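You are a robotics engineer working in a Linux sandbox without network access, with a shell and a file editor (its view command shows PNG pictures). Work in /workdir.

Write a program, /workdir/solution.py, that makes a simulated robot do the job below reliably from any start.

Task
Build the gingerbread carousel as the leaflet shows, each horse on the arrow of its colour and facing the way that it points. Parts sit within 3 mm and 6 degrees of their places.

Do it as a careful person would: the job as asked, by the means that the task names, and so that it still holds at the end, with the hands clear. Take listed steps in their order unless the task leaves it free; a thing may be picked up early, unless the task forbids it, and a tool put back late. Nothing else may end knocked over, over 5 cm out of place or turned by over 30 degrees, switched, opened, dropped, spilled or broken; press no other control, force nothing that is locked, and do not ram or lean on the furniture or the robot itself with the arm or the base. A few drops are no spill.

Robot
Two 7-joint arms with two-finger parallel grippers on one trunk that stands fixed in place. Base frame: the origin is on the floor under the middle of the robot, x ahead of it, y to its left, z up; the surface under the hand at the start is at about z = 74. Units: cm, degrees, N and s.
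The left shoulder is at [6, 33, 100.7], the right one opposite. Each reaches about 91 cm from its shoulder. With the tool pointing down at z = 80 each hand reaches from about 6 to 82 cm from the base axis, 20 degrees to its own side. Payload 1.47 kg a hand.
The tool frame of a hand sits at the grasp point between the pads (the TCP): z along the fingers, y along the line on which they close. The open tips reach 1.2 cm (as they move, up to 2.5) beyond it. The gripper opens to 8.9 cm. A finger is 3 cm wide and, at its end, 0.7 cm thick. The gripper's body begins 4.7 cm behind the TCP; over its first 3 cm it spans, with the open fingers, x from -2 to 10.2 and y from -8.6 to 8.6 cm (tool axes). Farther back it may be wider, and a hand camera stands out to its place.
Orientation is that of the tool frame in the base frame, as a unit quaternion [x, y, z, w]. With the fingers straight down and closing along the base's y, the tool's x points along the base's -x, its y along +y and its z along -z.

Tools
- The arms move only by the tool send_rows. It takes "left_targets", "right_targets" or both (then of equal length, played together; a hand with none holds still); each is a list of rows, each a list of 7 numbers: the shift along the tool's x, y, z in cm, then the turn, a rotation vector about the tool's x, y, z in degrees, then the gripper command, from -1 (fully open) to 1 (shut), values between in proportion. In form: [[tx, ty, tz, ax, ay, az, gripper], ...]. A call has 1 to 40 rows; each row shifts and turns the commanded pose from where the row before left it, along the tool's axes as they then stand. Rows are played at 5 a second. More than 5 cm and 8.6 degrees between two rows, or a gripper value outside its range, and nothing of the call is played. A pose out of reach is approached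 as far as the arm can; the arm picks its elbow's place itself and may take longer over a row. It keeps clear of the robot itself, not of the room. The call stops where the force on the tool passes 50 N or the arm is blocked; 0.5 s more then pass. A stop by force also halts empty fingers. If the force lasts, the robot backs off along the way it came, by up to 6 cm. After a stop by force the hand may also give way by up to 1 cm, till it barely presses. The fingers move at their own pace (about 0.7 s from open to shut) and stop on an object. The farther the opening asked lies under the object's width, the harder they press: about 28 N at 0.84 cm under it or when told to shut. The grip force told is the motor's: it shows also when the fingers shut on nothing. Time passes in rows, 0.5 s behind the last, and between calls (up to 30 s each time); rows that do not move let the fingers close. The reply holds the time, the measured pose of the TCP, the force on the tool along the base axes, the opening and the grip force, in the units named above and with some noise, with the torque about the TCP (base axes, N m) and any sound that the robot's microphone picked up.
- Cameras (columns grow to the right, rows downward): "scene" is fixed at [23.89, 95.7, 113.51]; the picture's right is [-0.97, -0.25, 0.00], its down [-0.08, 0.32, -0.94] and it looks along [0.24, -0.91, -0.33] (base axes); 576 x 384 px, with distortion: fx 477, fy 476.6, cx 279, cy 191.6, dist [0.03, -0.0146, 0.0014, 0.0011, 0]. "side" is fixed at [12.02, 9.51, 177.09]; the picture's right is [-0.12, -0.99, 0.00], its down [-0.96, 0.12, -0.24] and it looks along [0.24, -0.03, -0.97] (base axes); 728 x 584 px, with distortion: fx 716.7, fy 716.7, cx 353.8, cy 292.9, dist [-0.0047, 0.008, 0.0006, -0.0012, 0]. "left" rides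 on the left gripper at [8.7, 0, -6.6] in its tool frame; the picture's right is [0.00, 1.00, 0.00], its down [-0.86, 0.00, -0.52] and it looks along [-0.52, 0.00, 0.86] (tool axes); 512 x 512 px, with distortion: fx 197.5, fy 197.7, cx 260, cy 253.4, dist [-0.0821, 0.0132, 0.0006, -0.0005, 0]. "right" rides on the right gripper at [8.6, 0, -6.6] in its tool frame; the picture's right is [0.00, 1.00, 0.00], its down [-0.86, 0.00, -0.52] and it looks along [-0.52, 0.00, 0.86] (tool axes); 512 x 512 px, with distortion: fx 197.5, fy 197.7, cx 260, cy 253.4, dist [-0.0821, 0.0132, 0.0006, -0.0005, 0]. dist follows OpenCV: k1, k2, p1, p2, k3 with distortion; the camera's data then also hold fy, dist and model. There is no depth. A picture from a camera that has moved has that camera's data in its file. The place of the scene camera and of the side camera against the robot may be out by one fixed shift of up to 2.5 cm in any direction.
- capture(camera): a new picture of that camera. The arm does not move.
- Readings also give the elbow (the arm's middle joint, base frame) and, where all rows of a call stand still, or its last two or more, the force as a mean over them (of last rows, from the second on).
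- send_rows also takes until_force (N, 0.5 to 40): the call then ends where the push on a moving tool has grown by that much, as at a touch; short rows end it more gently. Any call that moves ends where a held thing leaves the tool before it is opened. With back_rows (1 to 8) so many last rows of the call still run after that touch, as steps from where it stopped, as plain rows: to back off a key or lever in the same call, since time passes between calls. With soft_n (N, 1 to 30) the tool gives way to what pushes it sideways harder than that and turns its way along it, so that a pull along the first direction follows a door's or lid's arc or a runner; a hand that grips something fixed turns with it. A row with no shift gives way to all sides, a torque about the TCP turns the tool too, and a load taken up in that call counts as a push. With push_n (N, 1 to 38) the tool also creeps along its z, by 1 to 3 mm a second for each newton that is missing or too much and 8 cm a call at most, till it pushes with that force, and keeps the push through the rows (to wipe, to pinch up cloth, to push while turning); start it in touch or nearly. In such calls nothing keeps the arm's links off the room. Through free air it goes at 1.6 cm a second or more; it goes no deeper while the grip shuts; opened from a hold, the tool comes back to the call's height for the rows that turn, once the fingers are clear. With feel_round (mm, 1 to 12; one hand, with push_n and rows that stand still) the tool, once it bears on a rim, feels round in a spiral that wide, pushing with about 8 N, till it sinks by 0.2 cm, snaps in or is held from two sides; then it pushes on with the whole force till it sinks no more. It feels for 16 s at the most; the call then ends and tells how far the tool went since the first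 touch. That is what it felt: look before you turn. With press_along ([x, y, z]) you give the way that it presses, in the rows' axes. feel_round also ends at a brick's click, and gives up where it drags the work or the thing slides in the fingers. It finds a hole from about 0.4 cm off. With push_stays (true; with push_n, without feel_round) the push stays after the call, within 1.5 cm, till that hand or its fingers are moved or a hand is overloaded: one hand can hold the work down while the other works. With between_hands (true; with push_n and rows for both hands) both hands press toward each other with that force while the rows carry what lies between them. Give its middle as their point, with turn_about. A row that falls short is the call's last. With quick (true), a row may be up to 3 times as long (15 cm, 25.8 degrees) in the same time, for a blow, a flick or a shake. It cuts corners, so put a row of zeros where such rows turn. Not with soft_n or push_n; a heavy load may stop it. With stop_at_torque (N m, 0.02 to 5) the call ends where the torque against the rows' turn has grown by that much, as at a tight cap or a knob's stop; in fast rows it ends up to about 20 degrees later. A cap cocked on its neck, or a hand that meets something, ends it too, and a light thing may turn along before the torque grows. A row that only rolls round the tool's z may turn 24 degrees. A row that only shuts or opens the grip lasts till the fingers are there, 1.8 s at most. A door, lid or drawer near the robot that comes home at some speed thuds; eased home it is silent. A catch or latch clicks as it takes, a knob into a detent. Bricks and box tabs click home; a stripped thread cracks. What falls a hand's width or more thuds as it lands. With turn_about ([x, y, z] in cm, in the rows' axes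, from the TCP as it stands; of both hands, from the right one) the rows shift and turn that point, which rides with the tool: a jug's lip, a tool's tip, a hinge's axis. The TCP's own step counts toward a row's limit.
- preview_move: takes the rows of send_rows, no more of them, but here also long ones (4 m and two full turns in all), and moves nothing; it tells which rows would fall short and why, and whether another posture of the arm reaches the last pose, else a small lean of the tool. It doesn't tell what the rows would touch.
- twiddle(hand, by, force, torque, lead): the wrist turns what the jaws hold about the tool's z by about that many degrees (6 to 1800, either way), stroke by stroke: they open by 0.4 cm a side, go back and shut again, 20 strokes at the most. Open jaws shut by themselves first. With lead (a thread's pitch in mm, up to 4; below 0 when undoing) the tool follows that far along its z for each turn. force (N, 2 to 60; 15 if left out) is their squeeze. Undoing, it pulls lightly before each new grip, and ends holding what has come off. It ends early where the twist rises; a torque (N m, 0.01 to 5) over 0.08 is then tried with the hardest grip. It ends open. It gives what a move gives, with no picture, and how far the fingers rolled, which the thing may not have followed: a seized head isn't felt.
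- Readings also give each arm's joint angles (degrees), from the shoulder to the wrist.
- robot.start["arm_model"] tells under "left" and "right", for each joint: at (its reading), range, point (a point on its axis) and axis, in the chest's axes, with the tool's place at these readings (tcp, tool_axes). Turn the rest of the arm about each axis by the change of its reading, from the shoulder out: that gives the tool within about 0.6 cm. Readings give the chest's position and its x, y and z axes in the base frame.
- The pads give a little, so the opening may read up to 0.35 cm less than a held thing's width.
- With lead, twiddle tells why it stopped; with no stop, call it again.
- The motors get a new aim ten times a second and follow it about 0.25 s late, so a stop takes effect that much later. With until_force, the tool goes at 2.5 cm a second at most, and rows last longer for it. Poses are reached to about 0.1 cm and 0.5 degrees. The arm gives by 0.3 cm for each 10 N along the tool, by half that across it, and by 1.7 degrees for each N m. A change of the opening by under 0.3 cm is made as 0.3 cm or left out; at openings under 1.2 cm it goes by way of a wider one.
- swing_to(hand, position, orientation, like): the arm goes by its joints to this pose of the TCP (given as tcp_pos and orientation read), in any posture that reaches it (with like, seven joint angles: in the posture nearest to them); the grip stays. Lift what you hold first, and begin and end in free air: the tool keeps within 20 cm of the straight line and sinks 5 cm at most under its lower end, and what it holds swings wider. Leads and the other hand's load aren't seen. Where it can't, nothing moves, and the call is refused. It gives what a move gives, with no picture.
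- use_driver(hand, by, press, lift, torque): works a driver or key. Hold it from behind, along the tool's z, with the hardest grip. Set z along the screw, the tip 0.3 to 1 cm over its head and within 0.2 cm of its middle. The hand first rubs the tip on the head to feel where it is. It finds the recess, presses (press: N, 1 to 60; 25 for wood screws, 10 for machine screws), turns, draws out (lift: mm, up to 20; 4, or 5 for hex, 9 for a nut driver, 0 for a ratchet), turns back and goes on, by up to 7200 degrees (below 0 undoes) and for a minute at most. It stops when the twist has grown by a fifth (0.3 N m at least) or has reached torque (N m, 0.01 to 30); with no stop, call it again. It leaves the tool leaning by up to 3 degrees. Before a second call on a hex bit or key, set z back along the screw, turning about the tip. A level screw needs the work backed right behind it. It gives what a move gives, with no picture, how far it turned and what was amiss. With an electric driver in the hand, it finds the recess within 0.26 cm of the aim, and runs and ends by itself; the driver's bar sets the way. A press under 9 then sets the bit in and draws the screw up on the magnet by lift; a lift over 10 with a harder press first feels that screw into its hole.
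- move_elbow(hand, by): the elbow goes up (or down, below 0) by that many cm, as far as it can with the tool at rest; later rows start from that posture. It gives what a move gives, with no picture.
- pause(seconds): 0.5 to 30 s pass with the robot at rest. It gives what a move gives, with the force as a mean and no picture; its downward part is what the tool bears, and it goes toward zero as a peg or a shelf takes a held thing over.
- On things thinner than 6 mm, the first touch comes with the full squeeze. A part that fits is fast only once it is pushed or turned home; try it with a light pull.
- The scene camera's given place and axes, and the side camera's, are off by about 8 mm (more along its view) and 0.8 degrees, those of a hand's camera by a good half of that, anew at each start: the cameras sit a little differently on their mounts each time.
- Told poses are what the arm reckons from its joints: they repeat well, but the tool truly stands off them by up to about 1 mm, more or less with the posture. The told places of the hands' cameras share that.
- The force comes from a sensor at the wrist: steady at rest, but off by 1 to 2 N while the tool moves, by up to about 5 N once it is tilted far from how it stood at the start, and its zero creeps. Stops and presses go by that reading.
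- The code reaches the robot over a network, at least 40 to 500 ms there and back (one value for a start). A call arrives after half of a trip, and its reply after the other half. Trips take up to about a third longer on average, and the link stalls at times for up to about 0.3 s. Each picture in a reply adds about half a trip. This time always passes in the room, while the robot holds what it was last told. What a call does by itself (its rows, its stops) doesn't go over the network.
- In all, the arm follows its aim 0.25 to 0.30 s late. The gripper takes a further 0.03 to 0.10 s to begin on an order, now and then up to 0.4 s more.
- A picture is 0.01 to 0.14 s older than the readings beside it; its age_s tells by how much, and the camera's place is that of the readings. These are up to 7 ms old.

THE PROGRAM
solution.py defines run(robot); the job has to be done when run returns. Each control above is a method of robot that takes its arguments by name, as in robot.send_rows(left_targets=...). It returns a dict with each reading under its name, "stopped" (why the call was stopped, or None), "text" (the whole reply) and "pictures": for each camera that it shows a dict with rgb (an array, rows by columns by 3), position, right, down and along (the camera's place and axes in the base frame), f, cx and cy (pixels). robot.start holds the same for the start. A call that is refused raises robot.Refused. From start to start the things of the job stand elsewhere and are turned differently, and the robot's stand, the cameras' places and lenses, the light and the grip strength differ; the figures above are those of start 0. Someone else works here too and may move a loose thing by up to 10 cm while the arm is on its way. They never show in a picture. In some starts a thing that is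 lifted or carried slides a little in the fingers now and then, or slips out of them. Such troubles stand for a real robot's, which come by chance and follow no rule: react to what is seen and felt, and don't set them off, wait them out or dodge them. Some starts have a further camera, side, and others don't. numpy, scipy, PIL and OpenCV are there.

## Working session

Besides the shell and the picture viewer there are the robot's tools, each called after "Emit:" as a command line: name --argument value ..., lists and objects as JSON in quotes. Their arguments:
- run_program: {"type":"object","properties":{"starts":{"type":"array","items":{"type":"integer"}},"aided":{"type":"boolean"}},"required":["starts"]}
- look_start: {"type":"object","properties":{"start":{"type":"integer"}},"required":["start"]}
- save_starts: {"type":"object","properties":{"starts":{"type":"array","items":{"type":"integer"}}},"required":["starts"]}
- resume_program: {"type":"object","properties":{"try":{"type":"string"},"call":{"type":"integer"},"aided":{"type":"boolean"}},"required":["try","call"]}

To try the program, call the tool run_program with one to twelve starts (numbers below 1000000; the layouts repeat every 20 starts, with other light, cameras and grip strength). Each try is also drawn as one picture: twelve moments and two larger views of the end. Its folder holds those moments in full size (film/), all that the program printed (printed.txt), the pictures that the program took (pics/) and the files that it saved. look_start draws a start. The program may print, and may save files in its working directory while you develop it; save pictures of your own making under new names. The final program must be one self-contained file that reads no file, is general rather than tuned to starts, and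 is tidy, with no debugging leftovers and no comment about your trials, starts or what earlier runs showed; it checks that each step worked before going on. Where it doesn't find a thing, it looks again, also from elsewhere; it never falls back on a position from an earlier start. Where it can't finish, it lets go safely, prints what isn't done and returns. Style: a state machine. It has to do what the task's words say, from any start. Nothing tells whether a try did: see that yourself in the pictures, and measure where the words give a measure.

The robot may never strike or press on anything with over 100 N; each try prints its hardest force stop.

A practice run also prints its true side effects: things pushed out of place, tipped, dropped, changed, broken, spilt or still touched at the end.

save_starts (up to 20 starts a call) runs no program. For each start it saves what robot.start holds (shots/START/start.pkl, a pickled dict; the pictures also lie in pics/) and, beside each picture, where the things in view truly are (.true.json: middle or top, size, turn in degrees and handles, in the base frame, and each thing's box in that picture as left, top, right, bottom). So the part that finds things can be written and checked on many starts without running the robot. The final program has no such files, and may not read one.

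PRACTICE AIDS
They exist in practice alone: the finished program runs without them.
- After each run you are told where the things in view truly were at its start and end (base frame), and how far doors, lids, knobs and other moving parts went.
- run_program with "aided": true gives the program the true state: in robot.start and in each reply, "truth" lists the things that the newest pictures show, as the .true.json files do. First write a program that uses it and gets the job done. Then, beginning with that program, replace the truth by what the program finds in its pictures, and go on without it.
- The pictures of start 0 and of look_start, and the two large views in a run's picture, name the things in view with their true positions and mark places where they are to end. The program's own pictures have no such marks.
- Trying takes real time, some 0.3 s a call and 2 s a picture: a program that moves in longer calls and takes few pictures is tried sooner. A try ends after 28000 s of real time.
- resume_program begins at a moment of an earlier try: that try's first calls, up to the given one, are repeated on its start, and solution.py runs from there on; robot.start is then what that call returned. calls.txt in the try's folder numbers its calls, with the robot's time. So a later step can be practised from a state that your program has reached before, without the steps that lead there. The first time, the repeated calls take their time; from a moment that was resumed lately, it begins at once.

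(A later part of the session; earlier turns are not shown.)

```bash
cd /workdir; cat src/d_motion.py; sed -n 1,260p src/e_job.py
```

```text
# ------------------------------------------------------------------------------------ motion

FULL_OPENING = 8.9
CAMERA = np.array([8.7, 0, -6.6])       # in the tool frame
PALM = -4.2                             # how far back along the tool's z a held part may reach
WRIST = 24.7                            # how far the wrist lies behind the TCP


# A grip: the opening on the way down, the thing's greatest and least width, how much less is asked, and the least force.
Jaws = namedtuple('Jaws', 'clear widest narrowest under force')


class Mishap(Exception):
    """The job can't be finished."""


def lowest_tip(tool, opening):
    """The height of the fingertips' lowest edge."""
    return apply(tool, box((-1.5, 1.5), [0], [finger_reach(opening)]))[:, 2].min()


def corner_grip(place, yaw, lean, jaws):
    """The tool's pose with the fingertips as low as place and the pads beside it; if it leans, their lower corners."""
    tool = pointing_down((0, 0, 0), yaw, lean)
    pad = apply(tool, (np.clip(lean / 30, -1, 1), 0, finger_reach(jaws.widest) - 0.5))
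    return shifted(tool, np.subtract(place, (*pad[:2], lowest_tip(tool, jaws.widest))))


def hand_clearance(tool, opening, points):
    """The least gap between points and the room that the hand sweeps as it comes down to this pose."""
    tip, half, leans = finger_reach(opening), opening / 2, tilt_of(tool) > 1
    blocks = [(-1.55, 1.55, half + 0.75, tip), (-1, 1, half + 1.5, tip - 0.8), (-1.4, 1.4, half + 3.3, tip - 4.2),
              (-1.4, 1.4, 5.8 + 0.32 * opening, tip - 5.3), (-3, 3.5, 5.9, -4.7), (-6, 6, 6, -7.3), (3, 10.6, 2.6, -5.8),
              (-9, 9, 9, -20)]
    points = points[np.linalg.norm(points[:, :2] - apply(tool, (0, 0, -12))[:2], axis=1) < (24 if leans else 13)]
    x, y, z = apply(inverse(tool), np.vstack([points - (0, 0, up) for up in range(0, 14 if leans else 1, 2)])).T
    return min(np.max([back - x, x - front, abs(y) - side, z - low], axis=0).min(initial=9) for back, front, side, low in blocks)


def joint_chain(model, angles):
    """The elbow's place and the tool's pose, in the chest's frame, at these joint angles."""
    axes = unit(np.array(model['axis'], float))
    turns = Rotation.from_rotvec(axes * (np.asarray(angles) - model['at'])[:, None], degrees=True).as_matrix()
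    R, shift, joints = np.eye(3), np.zeros(3), []
    for point, joint_turn in zip(np.array(model['point'], float), turns):
        joints.append(R @ point + shift)
        shift, R = shift + R @ (point - joint_turn @ point), R @ joint_turn
    return joints[3], R @ model['tcp'] + shift, R @ np.array(model['tool_axes']).T


class Arm:
    """One arm with its gripper and camera. readings is shared by both arms."""

    def __init__(self, robot, side, readings):
        self.robot, self.side, self.readings = robot, side, readings
        self.sign = 1 if side == 'left' else -1
        self.model = robot.start['arm_model'][side]
        self.chest = np.array(readings['chest position'], float)
        self.shoulder = pose(self.chest + self.model['point'][1])
        self.asked = FULL_OPENING
        self.forget()

    def forget(self):
        """Goes back to the told poses of the TCP and the camera."""
        self.mount, self.cast = np.eye(4), None
        self.offset, self.eye_offset = np.zeros(3), np.zeros(3)     # what the told places of the TCP and the camera lack
        self.aim = self.tool

    @property
    def tool(self):
        return pose(self.readings[self.side + '_tcp_pos'] + self.offset, Rotation.from_quat(self.readings[self.side + '_orientation']))

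    @property
    def opening(self):
        return self.readings[self.side + '_opening']

    @property
    def squeeze(self):
        return self.readings[self.side + '_grip_force']

    @property
    def force(self):
        return np.array(self.readings[self.side + '_force'])

    def heading(self, T):
        offset = T[:2, 3] - self.shoulder[:2, 3]
        return np.degrees(np.arctan2(offset[1], offset[0]))

    def note(self, reply):
        """Keeps a reply's readings. True if its move ran to the end."""
        self.readings.update(reply)
        if 'heard: crash' in reply['text']:
            raise Mishap('something broke')
        miss = unstep(inverse(self.aim) @ self.tool)
        if reply['stopped'] or np.linalg.norm(miss[:3]) > 0.6 or np.linalg.norm(miss[3:]) > 2.5:
            self.aim = self.tool
            return False
        return True

    def posture(self, goal):
        """Joint angles for the pose, with the elbow up and no farther out than the shoulder."""
        heading = self.heading(goal)
        usual = np.array([-self.sign * heading, 0, 0, 115, 0, 65, -self.sign * np.clip(wrap(heading - yaw_of(goal)), -165, 165)])
        low, high = np.array(self.model['range'], float).T + [[3], [-3]]
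        low[0], high[0] = -85, 85

        def errors(angles):
            elbow, place, axes = joint_chain(self.model, angles)
            twist = Rotation.from_matrix(goal[:3, :3].T @ axes).as_rotvec()
            outward = max(0, self.sign * (elbow[1] - self.model['point'][1][1]) + 3) if self.side == 'right' else 0
            return np.r_[place + self.chest - goal[:3, 3], 30 * twist, 0.002 * (angles - usual)[[0, 2]], 0.15 * outward]

        return least_squares(errors, np.clip(usual, low + 1, high - 1), bounds=(low, high)).x

    def reaches(self, goal):
        """Whether the joints have a posture for the pose, also somewhat higher up."""
        for T in (goal, raised(goal, 12)):
            _, place, axes = joint_chain(self.model, self.posture(T))
            if np.linalg.norm(place + self.chest - T[:3, 3]) > 0.3 or abs(axes - T[:3, :3]).max() > 0.02:
                return False
        return True

    def within_reach(self, T):
        """T, or the nearest place at its height that the wrist reaches."""
        *way, up = apply(T, (0, 0, -WRIST)) - self.shoulder[:3, 3]
        reach, farthest = np.hypot(*way), 7.6 + np.sqrt(max(63 ** 2 - up ** 2, 0))
        return shifted(T, np.array([*way, 0]) * (np.clip(reach, 22, farthest) / reach - 1))

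    def level_way(self, start, goal, pace):
        """Legs from start to goal on which the wrist turns the way that keeps it within its range."""
        first, last = (self.heading(T) + wrap(yaw_of(T) - self.heading(T)) for T in (start, goal))
        middle = pointing_down((start[:3, 3] + goal[:3, 3]) / 2, (first + last) / 2, (pitch_of(start) + pitch_of(goal)) / 2)
        return [(middle, pace), (goal, pace)]

    def swing(self, goal):
        """Goes through free air, by the joints if the robot finds a way."""
        try:
            reply = self.robot.swing_to(hand=self.side, position=(goal[:3, 3] - self.offset).tolist(), like=self.posture(goal).tolist(),
                                        orientation=Rotation.from_matrix(goal[:3, :3]).as_quat().tolist())
        except self.robot.Refused:
            return self.move(*self.level_way(self.aim, goal, 3))
        self.aim = goal
        return self.note(reply)

    def move(self, *legs, **guards):
        """Goes along straight lines and settles; each leg is a (pose, cm per row) pair. True if nothing stopped it."""
        rows, jaws = [], 1 - 2 * self.asked / FULL_OPENING
        for goal, pace in legs:
            start = self.aim
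            shift, twist = goal[:3, 3] - start[:3, 3], unstep(inverse(start) @ goal)[3:]
            count = int(np.ceil(max(np.linalg.norm(shift) / pace, np.linalg.norm(twist) / 8, 1)))
            for k in range(count):
                axes = (start @ step(np.r_[0, 0, 0, twist * k / count]))[:3, :3]
                rows.append([*(axes.T @ shift / count), *(twist / count), jaws])
            self.aim = goal
        return self.send(rows + [[0] * 6 + [jaws]], **guards)

    def send(self, rows, **guards):
        for first in range(0, len(rows), 40):
            reply = self.robot.send_rows(**{self.side + '_targets': np.array(rows[first:first + 40]).tolist()}, **guards)
            if reply['stopped']:
                break
        return self.note(reply)

    def grip(self, *openings):
        """Takes the jaws to these openings, one after the other."""
        self.asked = openings[-1]
        self.send([[0] * 6 + [1 - 2 * opening / FULL_OPENING] for opening in openings])

    def pinch(self, jaws):
        """Shuts lightly on a brittle thing. False if nothing is there.

        The jaws press hard once they are asked for a millimetre less than a rigid thing's width. Short
        of that their force varies from one shutting to the next, so they try till it is enough.
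        """
        width = jaws.widest
        self.grip(width + 0.02)
        for attempt in range(12):
            if self.squeeze >= jaws.force * (1 if attempt < 8 else 0.6):
                return True
            if self.squeeze > 0.6:
                width = max(width, self.opening - 0.03)
            else:
                width = max(jaws.narrowest, min(width, self.opening + 0.01))
            self.grip(width + 0.5, width - jaws.under)
        return False

    def look(self):
        view = View(self.robot.capture(camera=self.side)['pictures'][self.side], self.mount, self.eye_offset, self.cast)
        view.tool, view.open_rows = self.tool, 0.6 * len(view.rgb)
        view.others = [(hand_model(self.opening), view.tool)]
        return view

    def adopt(self, views, mount, shift):
        """Takes on a calibration, and makes the told places of the TCP agree with those of the camera."""
        terms = np.vstack([np.c_[view.tool[:3, :3], np.eye(3)] for view in views] + [np.c_[np.zeros((3, 3)), 0.3 * np.eye(3)]])
        gaps = np.concatenate([view.told[:3, 3] - view.tool[:3, 3] for view in views] + [np.zeros(3)])
        self.mount, self.cast = mount, np.median([view.cast for view in views], axis=0)
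        self.eye_offset, self.offset = shift, shift + np.linalg.lstsq(terms, gaps, rcond=None)[0][3:]
        self.aim = shifted(self.aim, self.offset)

    def lower(self, goal, pace, force):
        """Goes down to goal under a force guard. False if something holds the tool back.

        The guard may also trip in free air, so one stop that leaves no load behind doesn't count.
        """
        unloaded, height = self.force[2], np.inf
        while True:
            arrived = self.move((goal, pace), until_force=force)
            if self.force[2] - unloaded > 0.7 * force:
                return False
            if arrived or self.tool[2, 3] < goal[2, 3] + 0.12:
                return True
            if height - self.tool[2, 3] < 0.15:
                return False
            height = self.tool[2, 3]
# ------------------------------------------------------------------------ the kinds of parts

BASE_HEIGHT = 78.4      # first guess at the base's top; the calibration measures it
BOARD = -3.0            # the board's top, from the base's top
LEANS = -55, 35         # how far a hand may lean with its fingertips on the board


class Kind:
    """What is known of one kind of part. Heights count from its origin, which is at its bottom."""
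    waits = BOARD       # the height of its origin at the start, from the base's top
    racked = 0          # how deep it stands in its rack
    host = None         # the kind that it goes onto, if not the base
    sinks = 1.6         # how far it goes down from the first touch of its seat
    floor = 1.7         # the height of what lies under the fingertips when it is seated
    symmetry = 0        # the turn that leaves it the same; 0 if it is round
    sway = 14           # how far it may pivot between the pads
    soft = False        # whether it gives in the grip
    waists = [0.9]      # the heights at which it may be gripped when it has fallen over
    girth = 0.4         # half its thickness there
    edge_jaws = None    # the grip across its edges there, if it is flat
    samples = None      # points inside it by their colours, the most telling colour first
    rights = 3          # the tilt from which it rights itself on the board; None if it can't stand there

    def __init__(self, name, model, marks, hold, jaws, mate, **traits):
        self.name, self.model, self.marks, self.jaws = name, model, marks, jaws
        self.hold = hold                    # the height of the TCP in the grip
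        self.mate = mate                    # the radius of what fits its seat
        self.plain = self.fine = model      # for the search, and for close views
        self.__dict__.update(traits)
        self.points = np.vstack([piece.points for piece in model])
        self.height = self.points[:, 2].max()
        self.radius = np.hypot(*self.points[:, :2].T).max()
        self.flat = self.edge_jaws is not None
        self.tips = hold - finger_reach(jaws.widest)
        self.samples = self.samples or {colour: inner_points([piece for piece in self.plain if piece.colour == colour])
                                        for colour in (marks[0][0], 'brown') if any(piece.colour == colour for piece in self.plain)}

    def grip_pose(self, T, yaw, lean):
        """The tool's pose in the grip on a part that stands at T."""
        tool = corner_grip((*T[:2, 3], T[2, 3] + self.tips), yaw, lean, self.jaws)
        return T @ inverse(upright(T[:3, 3], yaw_of(T))) @ tool


def horse_kind(colour):
    return Kind(colour + ' horse', horse_model(colour), [(colour, 4.3, 0, 0.8), (colour, 4.7, 0.8, 0.3)],
                5.6, Jaws(2.0, 0.9, 0.9, 0.085, 2), 1.5,
                waits=-2.4, racked=1.2, symmetry=360, waists=[4.0], edge_jaws=Jaws(6.4, 5.05, 4.5, 0.085, 2))


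KINDS = {kind.name: kind for kind in (
    Kind('column', COLUMN, [('wafer', z, 0.8, 0.9) for z in (1, 3, 5, 7)] + [('tan', 9.6, 0.8, 0.9), ('wafer', 0, 3, -0.3)],
         8.8, Jaws(5.0, 3.6, 3.5, 0.085, 2), 1.8, plain=PLAIN_COLUMN, waists=[5.2], girth=1.8, rights=10),
    Kind('stick', STICK, [('striped', z, radius, share) for z in range(3, 12) for radius, share in ((0, 0.9), (1.6, -1))],
         10.0, Jaws(2.2, 1.0, 1.0, 0.215, 3), 0.5,
         waits=-1.6, racked=1.6, plain=PLAIN_STICK, fine=STRIPED_STICK, waists=[7.5, 10.8], girth=0.5,
         samples={'rosy': np.linspace((0, 0, 0.3), (0, 0, 11.3), 30)}),
    Kind('roof', ROOF, [('brown', 0.8, 4.5, 0.8), ('brown', 0.8, 7, 0.8), ('white', 0, 11.5, 0.8)],
         3.3, Jaws(5.4, 4.02, 3.95, 0.18, 2.8), 7.8, sinks=2.0, floor=0.85, symmetry=72, soft=True, plain=PLAIN_ROOF, girth=8),
    Kind('gumdrop', GUMDROP, [('green', 0.8, 0.4, 0.9), ('green', 1.6, 0, 0.9)],
         2.75, Jaws(3.5, 2.24, 2.08, 0.085, 1.6), 0.55, host='stick', sinks=1.2, floor=0.1, sway=0, girth=1.1, rights=35),
    Kind('cone', CONE, [('tan', 1, 1.6, 0.9), ('tan', 3, 0.8, 0.9), ('tan', 5, 0, 0.9)],
         2.5, Jaws(6.5, 5.22, 4.95, 0.085, 2), 2.05, host='roof', floor=0.15, sway=18, waists=[1.2], girth=2.3, rights=35),
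    Kind('star', STAR, [('yellow', 3.6, 0, 0.9), ('yellow', 3.9, 0.5, 0.6)],
         5.5, Jaws(2.0, 0.8, 0.8, 0.085, 2), 0.26, host='cone', waits=-1.6, racked=1.7, symmetry=180, sway=0,
         waists=[4.1], rights=None, edge_jaws=Jaws(4.6, 3.3, 2.7, 0.085, 2)))}
BASE_MARKS = [(colour, 0, 6.4, 0.05) for colour in ARROW_COLOURS] + [('brown', 0, 3.4, 0.8)]


# A grip on a part that lies at pose. back is the hand's lean that stands the part up, or None if it can't lean so far.
Grip = namedtuple('Grip', 'cost arm pose tool jaws back')


class Part:
    """One part. seat is its place in the base's frame, and pose is where it was seen to wait (None: unknown).

    Once it has strayed, last is the place where it was last known to be.
    """

    def __init__(self, kind, seat):
        self.kind, self.seat, self.pose, self.last, self.placed, self.tries = kind, seat, None, None, False, 0


def slack(level, height, tilt=0, yaw=3):
    return level, level, height, tilt, tilt, yaw


def rack_shape(kind, place):
    """The top of the rack round a part that waits at this place, as a list of (model, pose) pairs."""
    return [([Solid('tan', disc(2.2, -0.5, kind.racked, sides=8))], pose(place))] if kind.racked else []


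def recognise(views, kind, place):
    """The best pose of a standing part of this kind near a place, and how sure it is (1 at most)."""
    best, rack = (None, -1), rack_shape(kind, place)
    for yaw in np.arange(0, kind.symmetry or 1, 15 if kind.flat else 6):
        found = best_pose(views, kind.plain, upright(place, yaw), level_changes(0.9, 0.3), rack, margin=2)
        best = max(best, found, key=lambda entry: entry[1])
    if best[1] < 0.3:
        return best[0], 0
    fit = Fit(views, kind.model, best[0], slack(0.3, 0.02), rack)
    return fit.pose, best[1] * fit.support


def recognise_tumbled(clues, kind, place, floor, others):
    """The best fit of a part of this kind near a place, whichever way it lies."""
    views, fits, tried = [clue.view for clue in clues], [], []
    axes = slice(0 if kind.symmetry else 2, 3)
    for T in tumbled_poses(clues, list(kind.samples.values()), place, floor):
        if kind.name == 'stick' and T[2, 2] < 0:
            T = end_for_end(T)
        if len(tried) < (2 if kind.name == 'stick' else 6) and all(abs(T - U)[:3, axes].max() > 0.4 for U in tried):
            tried.append(T)
            T = with_spin(views, kind, T, others, 0.45)
            fits.append(Fit(views, kind.fine, T, slack(0.4, 0.4, 8, 8), others, T @ pose((0, 0, kind.height / 2)), reaches=(4, 3, 2, 1.5)))
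    return max(fits, key=lambda fit: fit.met * fit.support ** 3)


def end_for_end(T):
    """The pose in which a stick looks the same with its ends swapped."""
    return T @ pose((0, 0, 11.6)) @ turn('x', 180) @ turn('z', -28)


def with_spin(views, kind, T, others, slide=0):
    """T, spun about its axis and slid along it so that a stick's stripes agree with the views."""
    if kind.fine is kind.model:
        return T
    slides = lattice([0], [0], span(slide, 0.15), [0], [0], [0])
    trials = [best_pose(views, kind.fine, T @ turn('z', yaw), slides, others) for yaw in range(0, 180, 12)]
    return max(trials, key=lambda trial: trial[1])[0]


def with_ends(views, T, others):
    """A stick's pose, screwed along its stripes to where they begin and end. Close views of an end count most."""
    heights, redness = np.arange(-3.8, 15.4, 0.1), 0
    for view in views:
        x, y, z = apply(inverse(T), view.eye)
        aside = (np.radians(80 * heights) - np.arctan2(y, x) + np.pi / 2) % np.pi - np.pi / 2
        points = apply(T @ turn('z', np.degrees(np.arctan2(y, x))), np.c_[0.5 * np.cos(aside), 0.5 * np.sin(aside), heights])
        pixels, size = view.project(points), np.hypot(x, y) / (x * x + y * y + (z - heights) ** 2)
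        weight = np.cos(aside) * size ** 3 * view.shows(pixels) * in_sight(view, points, others)
        redness += weight * (sample(view.mask('rosy'), pixels) - 0.3)
    slide = heights[np.convolve(redness, np.ones(120), 'valid').argmax()] + 0.15
    return T @ upright((0, 0, slide), 80 * slide)


def nearest_views(views, place, count=3):
    return sorted((view for view in views if view.shows(view.project(place), 25)),
                  key=lambda view: np.linalg.norm(view.eye - place))[:count]


# ----------------------------------------------------------------------------------- the job

BASE_OUTLINE = np.vstack([disc(10.8, BOARD, -2.5)] + [lathe([(radius, 0)]) for radius in (2.5, 5, 7.5, 9.5)])
LEAFLET = np.array([(14.6 + 0.58 * up, y, up - 4) for up in range(0, 28, 3) for y in range(-18, 25, 3)])
BOARD_PLACES = lattice(np.arange(-17, 9, 2.5), span(40, 2.5), [BOARD])
TABLE_ROOM = lattice(np.arange(-23, 14, 0.5), span(48, 0.5), np.arange(BOARD - 0.8, 15, 0.6))


class Job:
    """The state machine: each state is a method that returns the next one."""

    def __init__(self, robot):
        self.robot, readings = robot, dict(robot.start)
        self.arms = [Arm(robot, 'right', readings), Arm(robot, 'left', readings)]
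        self.views = [View(picture) for picture in robot.start['pictures'].values()]
        self.parts, self.racks, self.parked, self.starts = [], [], set(), 0
        self.board = self.base = self.base_model = None     # the base's pose at first and now, and its model
        self.arm = self.part = self.jaws = None             # what is in use
        self.pick_yaw = self.place_yaw = self.lean = None   # the hand's turn at the part and at its seat, and its lean
        self.pick = self.put = None                         # the tool's pose at the grip, and where a fallen part is set down
        self.grasp = self.seat = None                       # the held part's pose in the tool frame, and its seat as seen
        self.misses, self.aside = 0, None                   # failed tries at this seat, and how far off its middle the next one aims

    def run(self):
        state = self.find_base
        while state:
            try:
                state = state()
            except (Mishap, self.robot.Refused) as reason:
                print('Stopped:', reason)
                state = self.give_up if state not in (self.give_up, self.finish) else None

    # ---- what is where

    def known(self, but=None, base=None):
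        """Every part of known place but one, with its pose."""
        base = self.base if base is None else base
        return [(part, base @ part.seat if part.placed else part.pose) for part in self.parts
                if part is not but and (part.placed or part.pose is not None)]

    def shapes(self, but=None, base=None):
        """What may hide a part, as (model, pose) pairs."""
        racks = [shape for kind, place in self.racks for shape in rack_shape(kind, place)]
        return [(part.kind.model, T) for part, T in self.known(but, base)] + racks

    def obstacles(self, but=None):
        racks = [place + lattice(span(2, 1), span(2.5, 1.25), [kind.racked]) for kind, place in self.racks]
        return np.vstack([apply(self.base, BASE_OUTLINE)] + [apply(T, part.kind.points) for part, T in self.known(but)] + racks)

    def surroundings(self):
        """What the hand has to keep clear of while it works on the present part."""
        return np.vstack([self.obstacles(but=self.part), apply(self.board, LEAFLET)])

    def nearest(self, name):
        """The part of this name whose seat is nearest to that of the present part."""
        return min((part for part in self.parts if part.kind.name == name), key=lambda part: apart(part.seat, self.part.seat))

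    def is_vacant(self, T):
        taken = [(self.base, 10.5)] + [(U, 10 if part.kind.name == 'roof' else 1.6) for part, U in self.known()]
        return all(apart(T, U) > radius for U, radius in taken)

    def spot(self, views):
        """Gives every waiting part of unknown place the best place at which the views show one of its kind."""
        wanted = [part for part in self.parts if part.pose is None and part.last is None and not part.placed]
        for kind in sorted(dict.fromkeys(part.kind for part in wanted), key=lambda kind: -kind.radius):
            places = likely_places(views, kind.marks, self.base[2, 3] + kind.waits, max(2.2, kind.radius))
            found = [recognise(nearest_views(views, place), kind, place) for place in places
                     if nearest_views(views, place) and self.is_vacant(pose(place))]
            found = [T for T, sureness in sorted(found, key=lambda entry: -entry[1]) if sureness > 0.2]
            found = [T for k, T in enumerate(found) if self.is_vacant(T) and all(apart(T, U) > 1.5 for U in found[:k])]
            parts = [part for part in wanted if part.kind is kind]
            for part, T in zip(parts, sorted(found[:len(parts)], key=lambda T: apart(T, self.base))):
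                part.pose = T
                if kind.racked and not part.tries:
                    self.racks.append((kind, T[:3, 3]))

    def hunt(self, views, near=None):
        """The present part's pose, however it stands or lies, anywhere or near a place. None if the views don't show it."""
        kind, others = self.part.kind, [(self.base_model[:1], self.base)] + self.shapes(but=self.part)
        clues = {view: Clue(view, list(kind.samples), [(self.base_model, self.base)] + others[1:]) for view in views}
        room = apply(self.board, TABLE_ROOM)
        room = room if near is None else room[np.linalg.norm(room - near, axis=1) < 4]
        best = None
        for place in blobs(clues.values(), room, max(2 * kind.girth, 1.5)):
            nearest = [clues[view] for view in nearest_views(views, place, 4)]
            if len(nearest) > 1:
                fit = recognise_tumbled(nearest, kind, place, self.board[2, 3] + BOARD - 1.4, others)
                if fit.support > 0.4 and fit.met > max(25, 10 * kind.height) and (best is None or fit.support > best.support):
                    best = fit
            if best and (best.support > 0.6 or best.met > 200):
                break
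        return best and best.pose

    def refine(self, view, part):
        """Measures a standing part near where it was seen. None if it isn't there."""
        kind, others = part.kind, self.shapes(but=part)
        fit = Fit([view], kind.model, part.pose, slack(0.3, 0.02), others)
        if fit.support < 0.7:
            T, _ = best_pose([view], kind.model, part.pose, level_changes(0.6, 0.15, span(6, 3) if kind.symmetry else [0]), others)
            fit = max(fit, Fit([view], kind.model, T, slack(0.3, 0.02), others), key=lambda fit: fit.support)
        return fit.pose if fit.support > 0.4 else None

    def carousel_in(self, view, reaches=(0.45,)):
        """The base's pose as this view shows it, by the roof once that is on. None if it isn't there."""
        roof = self.nearest('roof')
        model, seat = (ROOF, roof.seat) if roof.placed else (self.base_model, np.eye(4))
        others = self.shapes(but=roof if roof.placed else None)
        for reach in reaches:
            T, _ = best_pose([view], model, self.base @ seat, level_changes(reach, 0.15 if reach < 1 else 0.25), others)
            fit = Fit([view], model, T, (0.3, 0.3, 0.15, 0.3, 0.3, 0.7), others)
```

```bash
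cd /workdir; sed -n 261,600p src/e_job.py
```

```text
            if fit.support > 0.5:
                return fit.pose @ inverse(seat)
        return None

    def seat_in(self, view):
        """Where the present part's origin is to end, as this view shows it. None if the carousel isn't there."""
        base = self.carousel_in(view, (0.45, 11))
        if base is None:
            return None
        self.base = upright((*base[:2, 3], self.base[2, 3]), yaw_of(base))
        seat = base @ self.part.seat
        if self.part.kind.host:
            host = self.nearest(self.part.kind.host)
            T = Fit([view], host.kind.model, base @ host.seat, slack(0.15, 0.02, yaw=0.5), self.shapes(host, base)).pose
            seat = upright((*T[:2, 3], seat[2, 3]), yaw_of(seat))
        return seat

    def is_seated(self, view):
        """Whether the view shows the present part in its seat."""
        part, kind = self.part, self.part.kind
        base = self.base if kind.name == 'roof' else self.carousel_in(view)
        if base is None:
            return False
        others = [(self.base_model[:1], base)] + self.shapes(part, base)
        fit = Fit([view], kind.fine, base @ part.seat, slack(0.1, 0.2, 1, 2), others)
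        seat = inverse(base) @ fit.pose
        if (fit.support < 0.5 or apart(seat, part.seat) > 0.27 or not -0.35 < seat[2, 3] - part.seat[2, 3] < 0.25
                or np.linalg.norm(fit.change[3:6]) > 4.5):
            return False
        if kind.name in ('roof', 'cone'):
            part.seat = upright((*seat[:2, 3], part.seat[2, 3]), yaw_of(seat))
        return True

    # ---- getting about

    def free_height(self):
        """The TCP's height from which an empty hand may swing anywhere."""
        return max(self.obstacles()[:, 2].max(), self.base[2, 3] + 10) + 7.5

    def rise(self, arm):
        if arm.aim[2, 3] < self.free_height() - 0.5:
            arm.move((arm.within_reach(at_height(arm.aim, self.free_height())), 3))

    def park(self, arm):
        if arm not in self.parked:
            self.rise(arm)
            y = arm.sign * max(28 if arm.side == 'right' else 45, arm.sign * self.base[1, 3] + 42)
            arm.swing(pointing_down((35, y, self.base[2, 3] + 30), 0))
            self.parked.add(arm)

    def use(self, arm):
        """Gives the room over the table to one arm."""
        self.park(self.arms[1 - self.arms.index(arm)])
        self.parked.discard(arm)
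        self.arm = arm

    def travel(self, goal):
        """Takes the empty hand to goal's place and turn, at a height clear of everything."""
        self.rise(self.arm)
        self.arm.swing(self.arm.within_reach(at_height(goal, max(goal[2, 3], self.free_height()))))

    def overview(self, turn_of_hand):
        """Two pictures of the working arm's side of the table."""
        views = []
        for ahead, aside in ((-13, 18), (-1, 30)):
            self.travel(pointing_down(self.board[:3, 3] + (ahead, self.arm.sign * aside, 24), turn_of_hand))
            views.append(self.arm.look())
        return views

    def views_round(self, place, height):
        """Pictures of a place from three sides, with the TCP at least this high over it and clear of everything."""
        self.use(min(self.arms, key=lambda arm: abs(apart(pose(place), arm.shoulder) - 45) - 5 * (arm is self.arm)))
        arm, points, views = self.arm, self.surroundings(), []
        for yaw in (-120, 0, 120):
            station = arm.within_reach(pointing_down(place + (0, 0, height), arm.heading(pose(place)) + yaw))
            while hand_clearance(station, arm.opening, points) < 1.5 and station[2, 3] < self.free_height():
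                station = arm.within_reach(raised(station, 1.5))
            self.travel(station)
            if arm.aim[2, 3] > station[2, 3] + 0.5:
                arm.move((station, 2))
            views.append(arm.look())
        return views

    def cost(self, arm, tool, jaws, points):
        """How awkward a pose of the tool is, by the room round the hand, the wrist's turn and the arm's reach."""
        wrist = tool @ pose((0, 0, -WRIST))
        twist, reach = abs(wrap(yaw_of(tool) - arm.heading(wrist))), apart(wrist, arm.shoulder)
        points = points[points[:, 2] > lowest_tip(tool, jaws.widest) - 0.05]
        return (20 * max(0, 1.0 - hand_clearance(tool, jaws.clear, points)) + twist / 300 + max(0, twist - 150) / 4
                + max(0, reach - 58) / 3 + max(0, 26 - reach) / 3 + reach / 100 + 0.15 * (arm is not self.arm)
                + 3 * max(0, self.board[1, 3] - 48 - wrist[1, 3]))

    # ---- getting ready

    def find_base(self):
        """Finds the base in the pictures at hand, else in new ones."""
        self.starts += 1
        if self.starts > 4:
            raise Mishap('the base could not be measured')
        for place in likely_places(self.views, BASE_MARKS, BASE_HEIGHT, 8)[:3]:
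            misfit, base, colours = min((arrow_ring(view, place) for view in self.views), key=lambda entry: entry[0])
            if misfit < 0.8:
                self.board = self.base = base
                self.base_model, self.parts = base_model(colours), list_parts(colours)
                return self.calibrate_cameras
        return self.look_for_base

    def look_for_base(self):
        self.views, self.parked = [], set()
        for arm in self.arms:
            for y in (8, 32):
                arm.swing(pointing_down((34 + 3 * self.starts, arm.sign * y, BASE_HEIGHT + 30), -arm.sign * 20 * self.starts))
                self.views.append(arm.look())
        return self.find_base

    def calibrate_cameras(self):
        """Each hand camera sees the base from several sides and heights, which shows how it sits on its mount."""
        overview = []
        for arm in self.arms:
            self.use(arm)
            arm.forget()
            fits, guess = [], self.base
            for station in calibration_stations(arm, self.base):
                self.travel(station)
                if arm.aim[2, 3] > station[2, 3] + 0.1:
                    arm.move((station, 2.5))
                view = arm.look()
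                T, _ = best_pose([view], self.base_model, guess, level_changes(3, 0.25, span(3, 3)), margin=2)
                fit = Fit([view], self.base_model, T, (1, 1, 1, 2, 2, 2), reaches=(4, 3, 2, 1.5))
                if fit.support > 0.6:
                    fits.append((view, fit))
                    guess = at_height(self.base, fit.pose[2, 3])
            mount, base, misfit = calibrate(fits, self.base) if len(fits) > 4 else (None, None, np.inf)
            if misfit > 2.5 or (overview and apart(base, self.base) > 0.7):
                self.rise(arm)
                return self.look_for_base
            if not overview:
                self.board = self.base = base
            arm.adopt([view for view, _ in fits], mount, self.base[:3, 3] - base[:3, 3])
            overview += self.overview(0)
        self.spot(overview)
        return self.choose

    # ---- taking a part

    def plans(self, lean):
        """The ways to take the present part to its seat with this lean: (cost, arm, turn at the part, turn at the seat)."""
        part, kind = self.part, self.part.kind
        seat, points, plans = self.base @ part.seat, self.surroundings(), []

        def cost(arm, T, yaw):
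            beside = np.linalg.norm(points[:, :2] - T[:2, 3], axis=1) > kind.mate + 0.5
            return self.cost(arm, kind.grip_pose(T, yaw, lean), kind.jaws, points[beside])

        for arm in self.arms:
            picks = yaw_of(part.pose) + np.arange(0, 360, 180 if kind.flat else kind.symmetry or 15)
            pick_costs = [cost(arm, part.pose, yaw) for yaw in picks]
            if kind.symmetry:
                plans += [(price + cost(arm, seat, yaw + turned), arm, yaw, yaw + turned) for price, yaw in zip(pick_costs, picks)
                          for turned in yaw_of(seat) - yaw_of(part.pose) + np.arange(0, 360, kind.symmetry)]
            else:
                plans += [(min(pick_costs) + cost(arm, seat, yaw), arm, picks[np.argmin(pick_costs)], yaw) for yaw in picks]
        return plans

    def choose(self):
        """Takes the next part, the arm for it, and the hand's turn at both ends. The hand leans only for want of room."""
        self.part = part = next((part for part in self.parts if not part.placed), None)
        if part is None:
            return self.finish
        if part.pose is None:
            return self.search
        part.tries += 1
        if part.tries > 10:
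            raise Mishap(f'the {part.kind.name} could not be taken to its seat')
        if part.pose[2, 2] < np.cos(np.radians(45 if part.kind.name == 'roof' else 22)):
            return self.plan_righting
        best = None
        for lean in (0, 10, 20, 30):
            cost, *plan = min(self.plans(lean), key=lambda plan: plan[0])
            if best is None or cost < best[0] - 2:
                best = cost, *plan, lean
            if best[0] < 12:
                break
        cost, arm, self.pick_yaw, self.place_yaw, self.lean = best
        if cost > 40:
            raise Mishap(f'there is no room to grip the {part.kind.name}')
        self.use(arm)
        self.jaws = part.kind.jaws
        return self.approach

    def approach(self):
        """Measures the part with the camera straight above it, and again with the fingers just over it."""
        arm, part, kind = self.arm, self.part, self.part.kind
        self.travel(pointing_down(part.pose[:3, 3], self.pick_yaw) @ pose(CAMERA * [-0.8, 0, 0]))
        arm.asked, views, others = self.jaws.clear, [arm.look()], self.shapes(but=part)
        seen = self.refine(views[0], part)
        if seen is None:
            self.miss_part()
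            self.spot(views)
            return self.choose
        self.pick_yaw += wrap(yaw_of(seen) - yaw_of(part.pose))
        over = shifted(kind.grip_pose(seen, self.pick_yaw, self.lean), seen[:3, 2] * (kind.height + 3.6 - kind.hold))
        part.pose = seen
        arm.move((at_height(over, max(over[2, 3], self.free_height() - 4)), 2.5), (over, 2))
        views.append(arm.look())
        if Fit(views[1:], kind.model, seen, slack(0.15, 0.02), others).support < 0.4:
            if part.tries > 2:
                self.miss_part()
            return self.choose
        part.pose = Fit(views, kind.fine, with_spin(views[1:], kind, seen, others), slack(0.2, 0.06, yaw=8), others).pose
        self.pick = kind.grip_pose(part.pose, self.pick_yaw, self.lean)
        return self.take

    def miss_part(self):
        """The part isn't as it was seen. If that keeps happening, it may no longer stand upright on its level."""
        part = self.part
        if part.tries > 2 or part.last is not None:
            part.last = part.pose[:3, 3]
        part.pose = None

    def close_on_part(self):
        """Goes down to the grip and shuts the jaws. False if something is in the way or nothing is there."""
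        arm, part = self.arm, self.part
        reached = arm.lower(self.pick, 0.5 if part.last is None else 0.2, 4 if part.last is None else 3)
        if not reached and arm.tool[2, 3] < self.pick[2, 3] + 0.6:
            reached = arm.move((raised(arm.aim, 0.2), 0.2))
        if not (reached and arm.pinch(self.jaws)):
            arm.grip(self.jaws.clear)
            if part.tries > 1:
                self.miss_part()
            return False
        self.grasp = inverse(arm.tool) @ part.pose
        between_pads = apply(inverse(self.grasp), (0, 0, 1.5)) * [0, 0, 1]
        self.grasp[1, 3] -= apply(self.grasp, between_pads)[1]
        part.pose = None
        return True

    def take(self):
        return self.carry if self.close_on_part() else self.choose

    def holds(self):
        return self.arm.squeeze > 0.6

    def over_seat(self, height):
        """The tool's pose that holds the part at this height over the mouth of its seat."""
        tool = pointing_down((0, 0, 0), self.place_yaw, self.lean)
        mouth = raised(self.base @ self.part.seat, self.part.kind.sinks + height)
        return shifted(tool, (mouth - tool @ self.grasp)[:3, 3])

    def carry(self):
        """Lifts the part and takes it to where the camera sees its seat, with room under it for a slide in the fingers."""
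        arm, kind = self.arm, self.part.kind
        start, goal = arm.aim, self.over_seat(2.5)
        if kind.name == 'roof':
            goal = raised(goal @ pose((-12, 0, 0)), 3)
        points, way = self.obstacles(), goal[:2, 3] - start[:2, 3]
        along = np.clip((points[:, :2] - start[:2, 3]) @ way / (way @ way + 0.01), 0, 1)
        aside = np.linalg.norm(points[:, :2] - start[:2, 3] - along[:, None] * way, axis=1)
        hangs = max(kind.hold + 1.5, kind.height + 2 if kind.racked else 0)
        height = max(points[aside < kind.radius + 3.5, 2].max(initial=0) + hangs, goal[2, 3], start[2, 3] + kind.racked + 2,
                     points[aside < 13, 2].max(initial=0) - 1 + min(abs(self.lean), 30) / 8)
        axis = (arm.tool @ self.grasp)[:3, 2]
        drawn = shifted(start, (axis if axis[2] > 0.7 else np.array([0, 0, 1])) * (kind.sinks + 0.4))
        first, last = at_height(drawn, height), at_height(goal, height)
        arm.move((drawn, 0.5), (first, 2), *arm.level_way(first, last, 2))
        if self.holds():
            arm.lower(goal, 0.5, 3)
        self.misses, self.aside = 0, np.zeros(2)
        return self.line_up

    # ---- seating a part

    def measure_grasp(self, view, others=()):
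        """Measures how the part sits in the fingers: it may have slid along its axis or pivoted between the pads."""
        kind = self.part.kind
        squeezed = view.tool @ np.diag([1, self.arm.opening / kind.jaws.widest if kind.soft else 1, 1, 1])
        pivot = view.tool @ pose((0, 0, 1.2)) @ turn('y', np.degrees(np.arctan2(-self.grasp[0, 2], -self.grasp[2, 2])))
        guess, sway = squeezed @ self.grasp, kind.sway if self.jaws is kind.jaws else 14

        def fit_near(T, sideways):
            return Fit([view], kind.fine, T, (sideways, 0.05, 0.3, 0.4, 2 if sway else 0.5, 1.5), others, pivot)

        def search(slide, aside, pitch):
            changes = lattice(span(aside, 0.1), [0], span(0.5, 0.1), [0], span(sway, pitch), [0])
            return best_pose([view], kind.fine, shifted(guess, slide * pivot[:3, 2]), changes, others, pivot)

        slides = np.arange(-0.5 if self.part.last is None else -1.5, min(kind.height - kind.tips, 4.2), 1.0)
        trials = sorted((search(slide, 0, 1) for slide in slides), key=lambda trial: -trial[1])
        moved = max((fit_near(T, 0.06) for T, _ in trials[:2]), key=lambda fit: fit.met)
        kept = Fit([view], kind.fine, guess, (0.05, 0.05, 0.04, 0.4, 0.5, 1.5), others, pivot)
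        fit = moved if moved.met > 1.08 * kept.met + 3 else kept
        if fit.support < 0.45:
            moved = fit_near(max((search(slide, 1.5, 3) for slide in slides), key=lambda trial: trial[1])[0], 0.3)
            fit = moved if moved.support > 0.5 else fit
        grasp = inverse(squeezed) @ fit.pose
        self.grasp = pose(grasp[:3, 3], Rotation.from_matrix(grasp[:3, :3]))
        view.others.append((kind.model, fit.pose))
        return fit.support

    def still_held(self, view):
        """Whether the part is in the fingers, by their force or else by the view."""
        before = self.grasp
        support = self.measure_grasp(view)
        return self.holds() or (support > 0.5 and np.linalg.norm((self.grasp - before)[:3, 3]) < 0.7)

    def line_up(self):
        """Measures the held part and its seat in one picture."""
        arm = self.arm
        view = arm.look()
        if not self.still_held(view):
            return self.lost
        self.seat = self.seat_in(view)
        if self.seat is None:
            self.misses += 1
            if self.misses > 3:
                raise Mishap('the carousel was not found')
            arm.move((arm.within_reach(raised(arm.aim, 3)), 1.5))
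            return self.line_up
        if apart(self.entry(), arm.aim) > 1 or self.miss()[2] < 1:
            height = arm.aim[2, 3] + max(0, 1.5 - self.miss()[2])
            arm.move((at_height(arm.aim, height), 0.5), (at_height(self.entry(), height), 1.5))
        self.misses = 0
        return self.enter

    def entry(self):
        """The tool's pose that holds the part upright at the mouth of its seat."""
        kind, yaw = self.part.kind, yaw_of(self.arm.tool @ self.grasp)
        if kind.symmetry:
            yaw += (yaw_of(self.seat) - yaw + kind.symmetry / 2) % kind.symmetry - kind.symmetry / 2
        return upright(self.seat[:3, 3] + (0, 0, kind.sinks), yaw) @ inverse(self.grasp)

    def miss(self):
        """Where the held part's origin is, from the middle of its seat's mouth."""
        return (self.arm.tool @ self.grasp)[:3, 3] - self.seat[:3, 3] - (0, 0, self.part.kind.sinks)

    def enter(self):
        """Lowers the part a little way into its seat, and looks whether the rim has held it back or tipped it."""
        arm, kind = self.arm, self.part.kind
        target = np.append(self.aside, 0.3)
        start = shifted(self.entry(), target)
```

```bash
cd /workdir; sed -n 601,900p src/e_job.py
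```

```text
        if self.misses:
            arm.move((raised(start, 0.9), 0.5))
        free = arm.lower(raised(start, 0.2), 0.35, 2.5)
        for gain in (0.8, 0.8, 0.5, 0.3):
            free = free and arm.lower(shifted(arm.aim, (target - self.miss()) * [gain, gain, 1]), 0.12, 2.5)
            if np.linalg.norm((target - self.miss())[:2]) < 0.055:
                break
        free = free and arm.lower(raised(arm.aim, -0.6 - self.miss()[2]), 0.07, 2.5)
        seen = self.measure_grasp(arm.look(), [(self.base_model[:1], self.base)] + self.shapes()) > 0.45
        tilt = tilt_of(arm.tool @ self.grasp)
        if seen and free and tilt < 6.5 and self.miss()[2] + kind.mate * np.sin(np.radians(tilt)) < -0.28:
            return self.sink
        if seen and self.miss()[2] < 0.3 - kind.sinks:
            return self.release
        return self.back_out

    def back_out(self):
        """Lifts the part off the rim. The next try aims toward the side that was held up, or else a little further round."""
        arm, axis = self.arm, (self.arm.tool @ self.grasp)[:3, 2]
        self.misses += 1
        if self.misses > 12:
            raise Mishap(f'the {self.part.kind.name} would not go into its seat')
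        if np.linalg.norm(axis[:2]) > 0.08:
            self.aside = 0.5 * self.aside - 0.08 * unit(axis[:2])
        else:
            self.aside = apply(turn('z', 137.5 * self.misses), (0.11 + 0.012 * self.misses, 0, 0))[:2]
        arm.move((raised(arm.aim, 1.2 - min(0, self.miss()[2])), 0.5))
        return self.enter if self.holds() or self.still_held(arm.look()) else self.lost

    def sink(self):
        arm, kind = self.arm, self.part.kind
        room = lowest_tip(arm.tool, arm.opening) - self.seat[2, 3] - kind.floor - 0.1
        arm.lower(raised(arm.aim, -min(self.miss()[2] + kind.sinks - 0.05, room)), 0.1, 2.5)
        return self.release

    def let_go(self):
        """Opens the jaws and lifts them off the part."""
        arm, part = self.arm, self.part
        T = arm.tool @ self.grasp
        if not part.kind.symmetry:
            part.seat = upright(part.seat[:3, 3], yaw_of(T) - yaw_of(self.base))
        arm.grip(self.jaws.clear)
        arm.move((at_height(arm.aim, max(apply(T, part.kind.points)[:, 2].max() + 4, arm.aim[2, 3] + 2)), 1.2))
        self.grasp = None
        return T

    def release(self):
        self.let_go()
        self.part.placed = True
        return self.check

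    def check(self):
        part = self.part
        if self.is_seated(self.arm.look()):
            return self.choose
        part.placed, part.last = False, (self.base @ part.seat)[:3, 3]
        return self.search

    # ---- a part that has strayed

    def lost(self):
        print(f'The {self.part.kind.name} has left the fingers.')
        self.part.last = self.let_go()[:3, 3]
        return self.search

    def search(self):
        """Looks for the part round the place where it last was, and then all over the table."""
        part, views = self.part, []
        if part.last is not None:
            below = np.append(part.last[:2], self.base[2, 3])
            views = self.views_round(below, self.free_height() - below[2])
            if apart(pose(below), self.base @ part.seat) < 4 and sum(map(self.is_seated, views)) > 1:
                part.placed = True
                return self.choose
            part.pose = self.hunt(views)
        for turn_of_hand in (0, 90, -90):
            for arm in sorted(self.arms, key=lambda arm: arm is not self.arm):
                if part.pose is None:
                    self.use(arm)
                    views += self.overview(turn_of_hand)
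                    self.spot(views[-2:])
                    if part.pose is not None:
                        return self.choose
            if part.pose is None:
                part.pose = self.hunt(views)
            if part.pose is not None:
                return self.inspect
        raise Mishap(f'the {part.kind.name} was not found')

    def inspect(self):
        """Measures a strayed part from close by."""
        part, kind = self.part, self.part.kind
        points = apply(part.pose, kind.points)
        part.last = middle = (points.min(0) + points.max(0)) / 2
        views = self.views_round(middle, points[:, 2].max() - middle[2] + 6)
        T = self.hunt(views, middle)
        if T is None:
            part.pose, part.tries = None, part.tries + 2
            if part.tries > 10:
                raise Mishap(f'the {kind.name} could not be measured')
            return self.search
        others = [(self.base_model[:1], self.base)] + self.shapes(but=part)
        middle = pose((0, 0, kind.height / 2))
        if kind.name == 'stick':
            T = with_ends(views, with_spin(views, kind, T, others), others)
        T = Fit(views, kind.fine, T, slack(0.2, 0.2, 3, 8), others, T @ middle).pose
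        part.pose = levelled(T @ middle, (1, 2) if kind.flat else (2,)) @ inverse(middle)
        return self.choose

    def fallen_grips(self, T, points):
        """The grips on the present part as it lies at T, cheapest first."""
        kind, grips = self.part.kind, []
        by_edges = kind.flat and abs(T[2, 0]) < abs(T[2, 1])
        ahead = unit(np.cross(T[:3, 0 if by_edges else 1], (0, 0, 1)) if kind.flat else T[:3, 2] * [1, 1, 0])
        ahead *= np.sign(ahead @ T[:3, 2])
        tilt = np.degrees(np.arctan2(ahead @ T[:3, 2], T[2, 2]))
        jaws, under = kind.edge_jaws if by_edges else kind.jaws, min(kind.girth - 0.12 + 0.8 * abs(T[2, 2]), 1.1)
        for waist, side, lean in lattice(kind.waists, (1, -1), (-55, -35, -20, 0, 20, 35)):
            tool = corner_grip(apply(T, (0, 0, waist)) - (0, 0, under), np.degrees(np.arctan2(*(side * ahead)[1::-1])), lean, jaws)
            back = np.clip(lean - side * tilt, *LEANS)
            back = back if abs(lean - side * tilt - back) <= (kind.rights or 3) else None
            extra = abs(lean) / 60 + (8 if back is None else abs(back) / 60)
            if apply(inverse(tool) @ T, kind.points)[:, 2].min() > PALM:
                grips += [Grip(self.cost(arm, tool, jaws, points) + extra, arm, T, tool, jaws, back) for arm in self.arms]
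        return sorted(grips, key=lambda grip: grip.cost)

    def resting(self, tool, grasp, place):
        """The tool, shifted so that the part in it comes to rest over a place on the board."""
        points = apply(tool @ grasp, self.part.kind.points)
        lowest = min(points[:, 2].min(), lowest_tip(tool, 1) - 0.12)
        return shifted(tool, place - (*(points.min(0) + points.max(0))[:2] / 2, lowest))

    def set_downs(self, grip, points):
        """Where a grip on a fallen part may set it down, upright or else lying better: (cost, tool's pose)."""
        _, arm, T, tool, jaws, back = grip
        kind, grasp, options = self.part.kind, inverse(tool) @ T, []
        if back is not None and kind.rights is None:
            seats = [self.base @ self.part.seat @ turn('z', yaw) @ inverse(grasp) for yaw in (0, 180)]
            return [(self.cost(arm, seat, jaws, points), seat) for seat in seats]
        places, things = apply(self.board, BOARD_PLACES), self.obstacles(but=self.part)
        room = np.array([np.min(np.linalg.norm(things[:, :2] - place[:2], axis=1) - 0.3 * np.minimum(things[:, 2] - place[2], 13))
                         for place in places])
        reach = np.linalg.norm(places[:, :2] - arm.shoulder[:2, 3], axis=1)
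        worth = np.minimum(room, 5) - np.maximum(abs(reach - 45) - 8, 0) / 5 - np.linalg.norm(places - tool[:3, 3], axis=1) / 40
        for _ in range(5):
            place = places[worth.argmax()]
            worth[np.linalg.norm(places - place, axis=1) < 6] = -np.inf
            for yaw in range(0, 360, 30):
                put = self.resting(pointing_down(place, yaw, pitch_of(tool) if back is None else back), grasp, place)
                lying = apply(put @ grasp, np.linspace((0, 0, 0), (0, 0, kind.height), 5))
                gap = np.linalg.norm(things[:, None, :2] - lying[:, :2], axis=2).min() - kind.radius
                cost = self.cost(arm, put, jaws, points) + 8 * max(0, 2 - gap)
                if back is None:
                    cost += 2 * self.fallen_grips(put @ grasp, points)[0].cost if cost < 15 else 20
                options.append((cost, put))
        return options

    def plan_righting(self):
        """Chooses a grip on a fallen part and the place to set it down."""
        part, points, best, least = self.part, self.surroundings(), None, 55
        grips = self.fallen_grips(part.pose, points)
        if part.kind.name == 'stick' and tilt_of(part.pose) > 70:
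            grips = sorted(grips + self.fallen_grips(end_for_end(part.pose), points), key=lambda grip: grip.cost)
        for grip in [grip for grip in grips if grip.cost < 32 and grip.arm.reaches(grip.tool)][:5]:
            if grip.cost < least:
                options = sorted(self.set_downs(grip, points), key=lambda option: option[0])
                cost, put = next((option for option in options[:6] if grip.arm.reaches(option[1])), (np.inf, None))
                if grip.cost + cost < least:
                    best, least, self.put = grip, grip.cost + cost, put
        if best is None or part.kind.name == 'roof':
            return self.put_off
        _, arm, part.pose, self.pick, self.jaws, self.lean = best
        self.use(arm)
        return self.pick_up

    def put_off(self):
        """Lets the other parts of the same step go first, since they may be what is in the way."""
        part = self.part
        others = [other for other in self.parts if other.kind.height == part.kind.height and other.last is None and not other.placed]
        if not others:
            raise Mishap(f'the {part.kind.name} lies where it cannot be picked up')
        self.parts.remove(part)
        self.parts.insert(self.parts.index(others[-1]) + 1, part)
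        part.last, part.pose = apply(part.pose, (0, 0, part.kind.height / 2)), None
        return self.choose

    def pick_up(self):
        arm, part, kind = self.arm, self.part, self.part.kind
        self.travel(self.pick)
        arm.asked = self.jaws.clear
        over = raised(self.pick, apply(part.pose, kind.points)[:, 2].max() + 0.8 - lowest_tip(self.pick, arm.asked))
        arm.move((at_height(over, max(over[2, 3], self.free_height() - 4)), 2.5), (over, 1.5))
        part.last = self.pick[:3, 3]
        if not self.close_on_part():
            part.pose = None
            return self.search
        arm.move((raised(arm.aim, 1), 0.3), (raised(arm.aim, 3), 1))
        if not self.holds():
            return self.lost
        view = arm.look()
        fit = Fit([view], kind.fine, view.tool @ self.grasp, (0.1, 0.1, 0.1, 3, 2, 3), pivot=view.tool @ pose((0, 0, 2)))
        if fit.support > 0.5:
            self.grasp = inverse(view.tool) @ fit.pose
        self.place_yaw = yaw_of(self.put)
        return self.carry if self.lean is not None and kind.rights is None else self.set_down

    def set_down(self):
        """Turns the part that was picked up and puts it on a free place of the board."""
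        arm, part, kind = self.arm, self.part, self.part.kind
        height = self.free_height() + max(0, self.put[2, 3] - self.board[2, 3] - BOARD - 3.3)
        arm.move((arm.within_reach(at_height(arm.aim, height)), 2))
        arm.swing(arm.within_reach(at_height(self.put, height)))
        arm.move((at_height(self.put, height - 4), 2), (raised(self.put, 3), 1.5))
        if not self.holds():
            return self.lost
        self.measure_grasp(arm.look())
        T = arm.tool @ self.grasp
        tool = levelled(T, (2,), 12) @ inverse(self.grasp) if self.lean is not None else arm.aim
        put = self.resting(tool, self.grasp, np.append(apply(T, kind.points).mean(0)[:2], self.board[2, 3] + BOARD))
        arm.move((raised(put, 1), 0.7))
        arm.lower(put, 0.1, 2.5)
        T = self.let_go()
        part.last = T[:3, 3]
        if self.lean is None:
            part.pose = T
            return self.inspect
        part.pose = upright((*T[:2, 3], self.board[2, 3] + BOARD), yaw_of(T))
        return self.choose

    # ---- the end

    def finish(self):
        for arm in self.arms:
            self.park(arm)

    def give_up(self):
        """Lays a held part down where it was taken, and takes the hands away."""
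        print('Not done:', ', '.join(part.kind.name for part in self.parts if not part.placed) or 'the carousel')
        arm = self.arm
        if self.grasp is not None:
            first, last = (at_height(T, self.free_height() + self.part.kind.hold - 3) for T in (arm.aim, self.pick))
            arm.move((raised(arm.aim, 2), 0.5), (first, 2), *arm.level_way(first, last, 2))
            arm.lower(self.pick, 0.4, 3)
            self.let_go()
        return self.finish if self.base is not None else None


def list_parts(colours):
    """The parts in the leaflet's order."""
    seats = [(horse_kind(colour), raised(slot, -1.6)) for colour, slot in zip(colours, SLOTS)]
    seats += [(KINDS['column'], pose((0, 0, -1.6)))] + [(KINDS['stick'], raised(HOLES[k], -1.6)) for k in (1, 2, 0, 3, 4)]
    seats += [(KINDS['roof'], pose((0, 0, 8.0)))] + [(KINDS['gumdrop'], raised(hole, 8.85)) for hole in HOLES]
    seats += [(KINDS['cone'], pose((0, 0, 8.85))), (KINDS['star'], upright((0, 0, 12.85), 90))]
    return [Part(kind, seat) for kind, seat in seats]


def calibration_stations(arm, base):
    """Poses of the tool from which its camera sees the base from different sides and distances."""
    inward, heading, stations = unit((arm.shoulder - base)[:3, 3] * [1, 1, 0]), arm.heading(base), []
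    for yaw, pitch, roll, back, height in ((120, 0, 0, 6, 26.6), (50, 0, 25, 6, 26.6), (0, -12, 0, 12, 29.6),
                                           (-50, 0, -25, 6, 26.6), (-160, 25, 0, 0, 26.6)):
        tool = pointing_down((0, 0, 0), heading + arm.sign * yaw, pitch, -arm.sign * roll)
        sight = apply(tool, (-0.25, 0, 0.97))
        stations.append(shifted(tool, base[:3, 3] + sight * height / sight[2] - apply(tool, CAMERA) + back * inward))
    return stations + [pointing_down(base[:3, 3] + (0, 0, 8), heading + arm.sign * yaw) @ pose((-2, 0, 0)) for yaw in (-110, 50)]


def run(robot):
    Job(robot).run()
```

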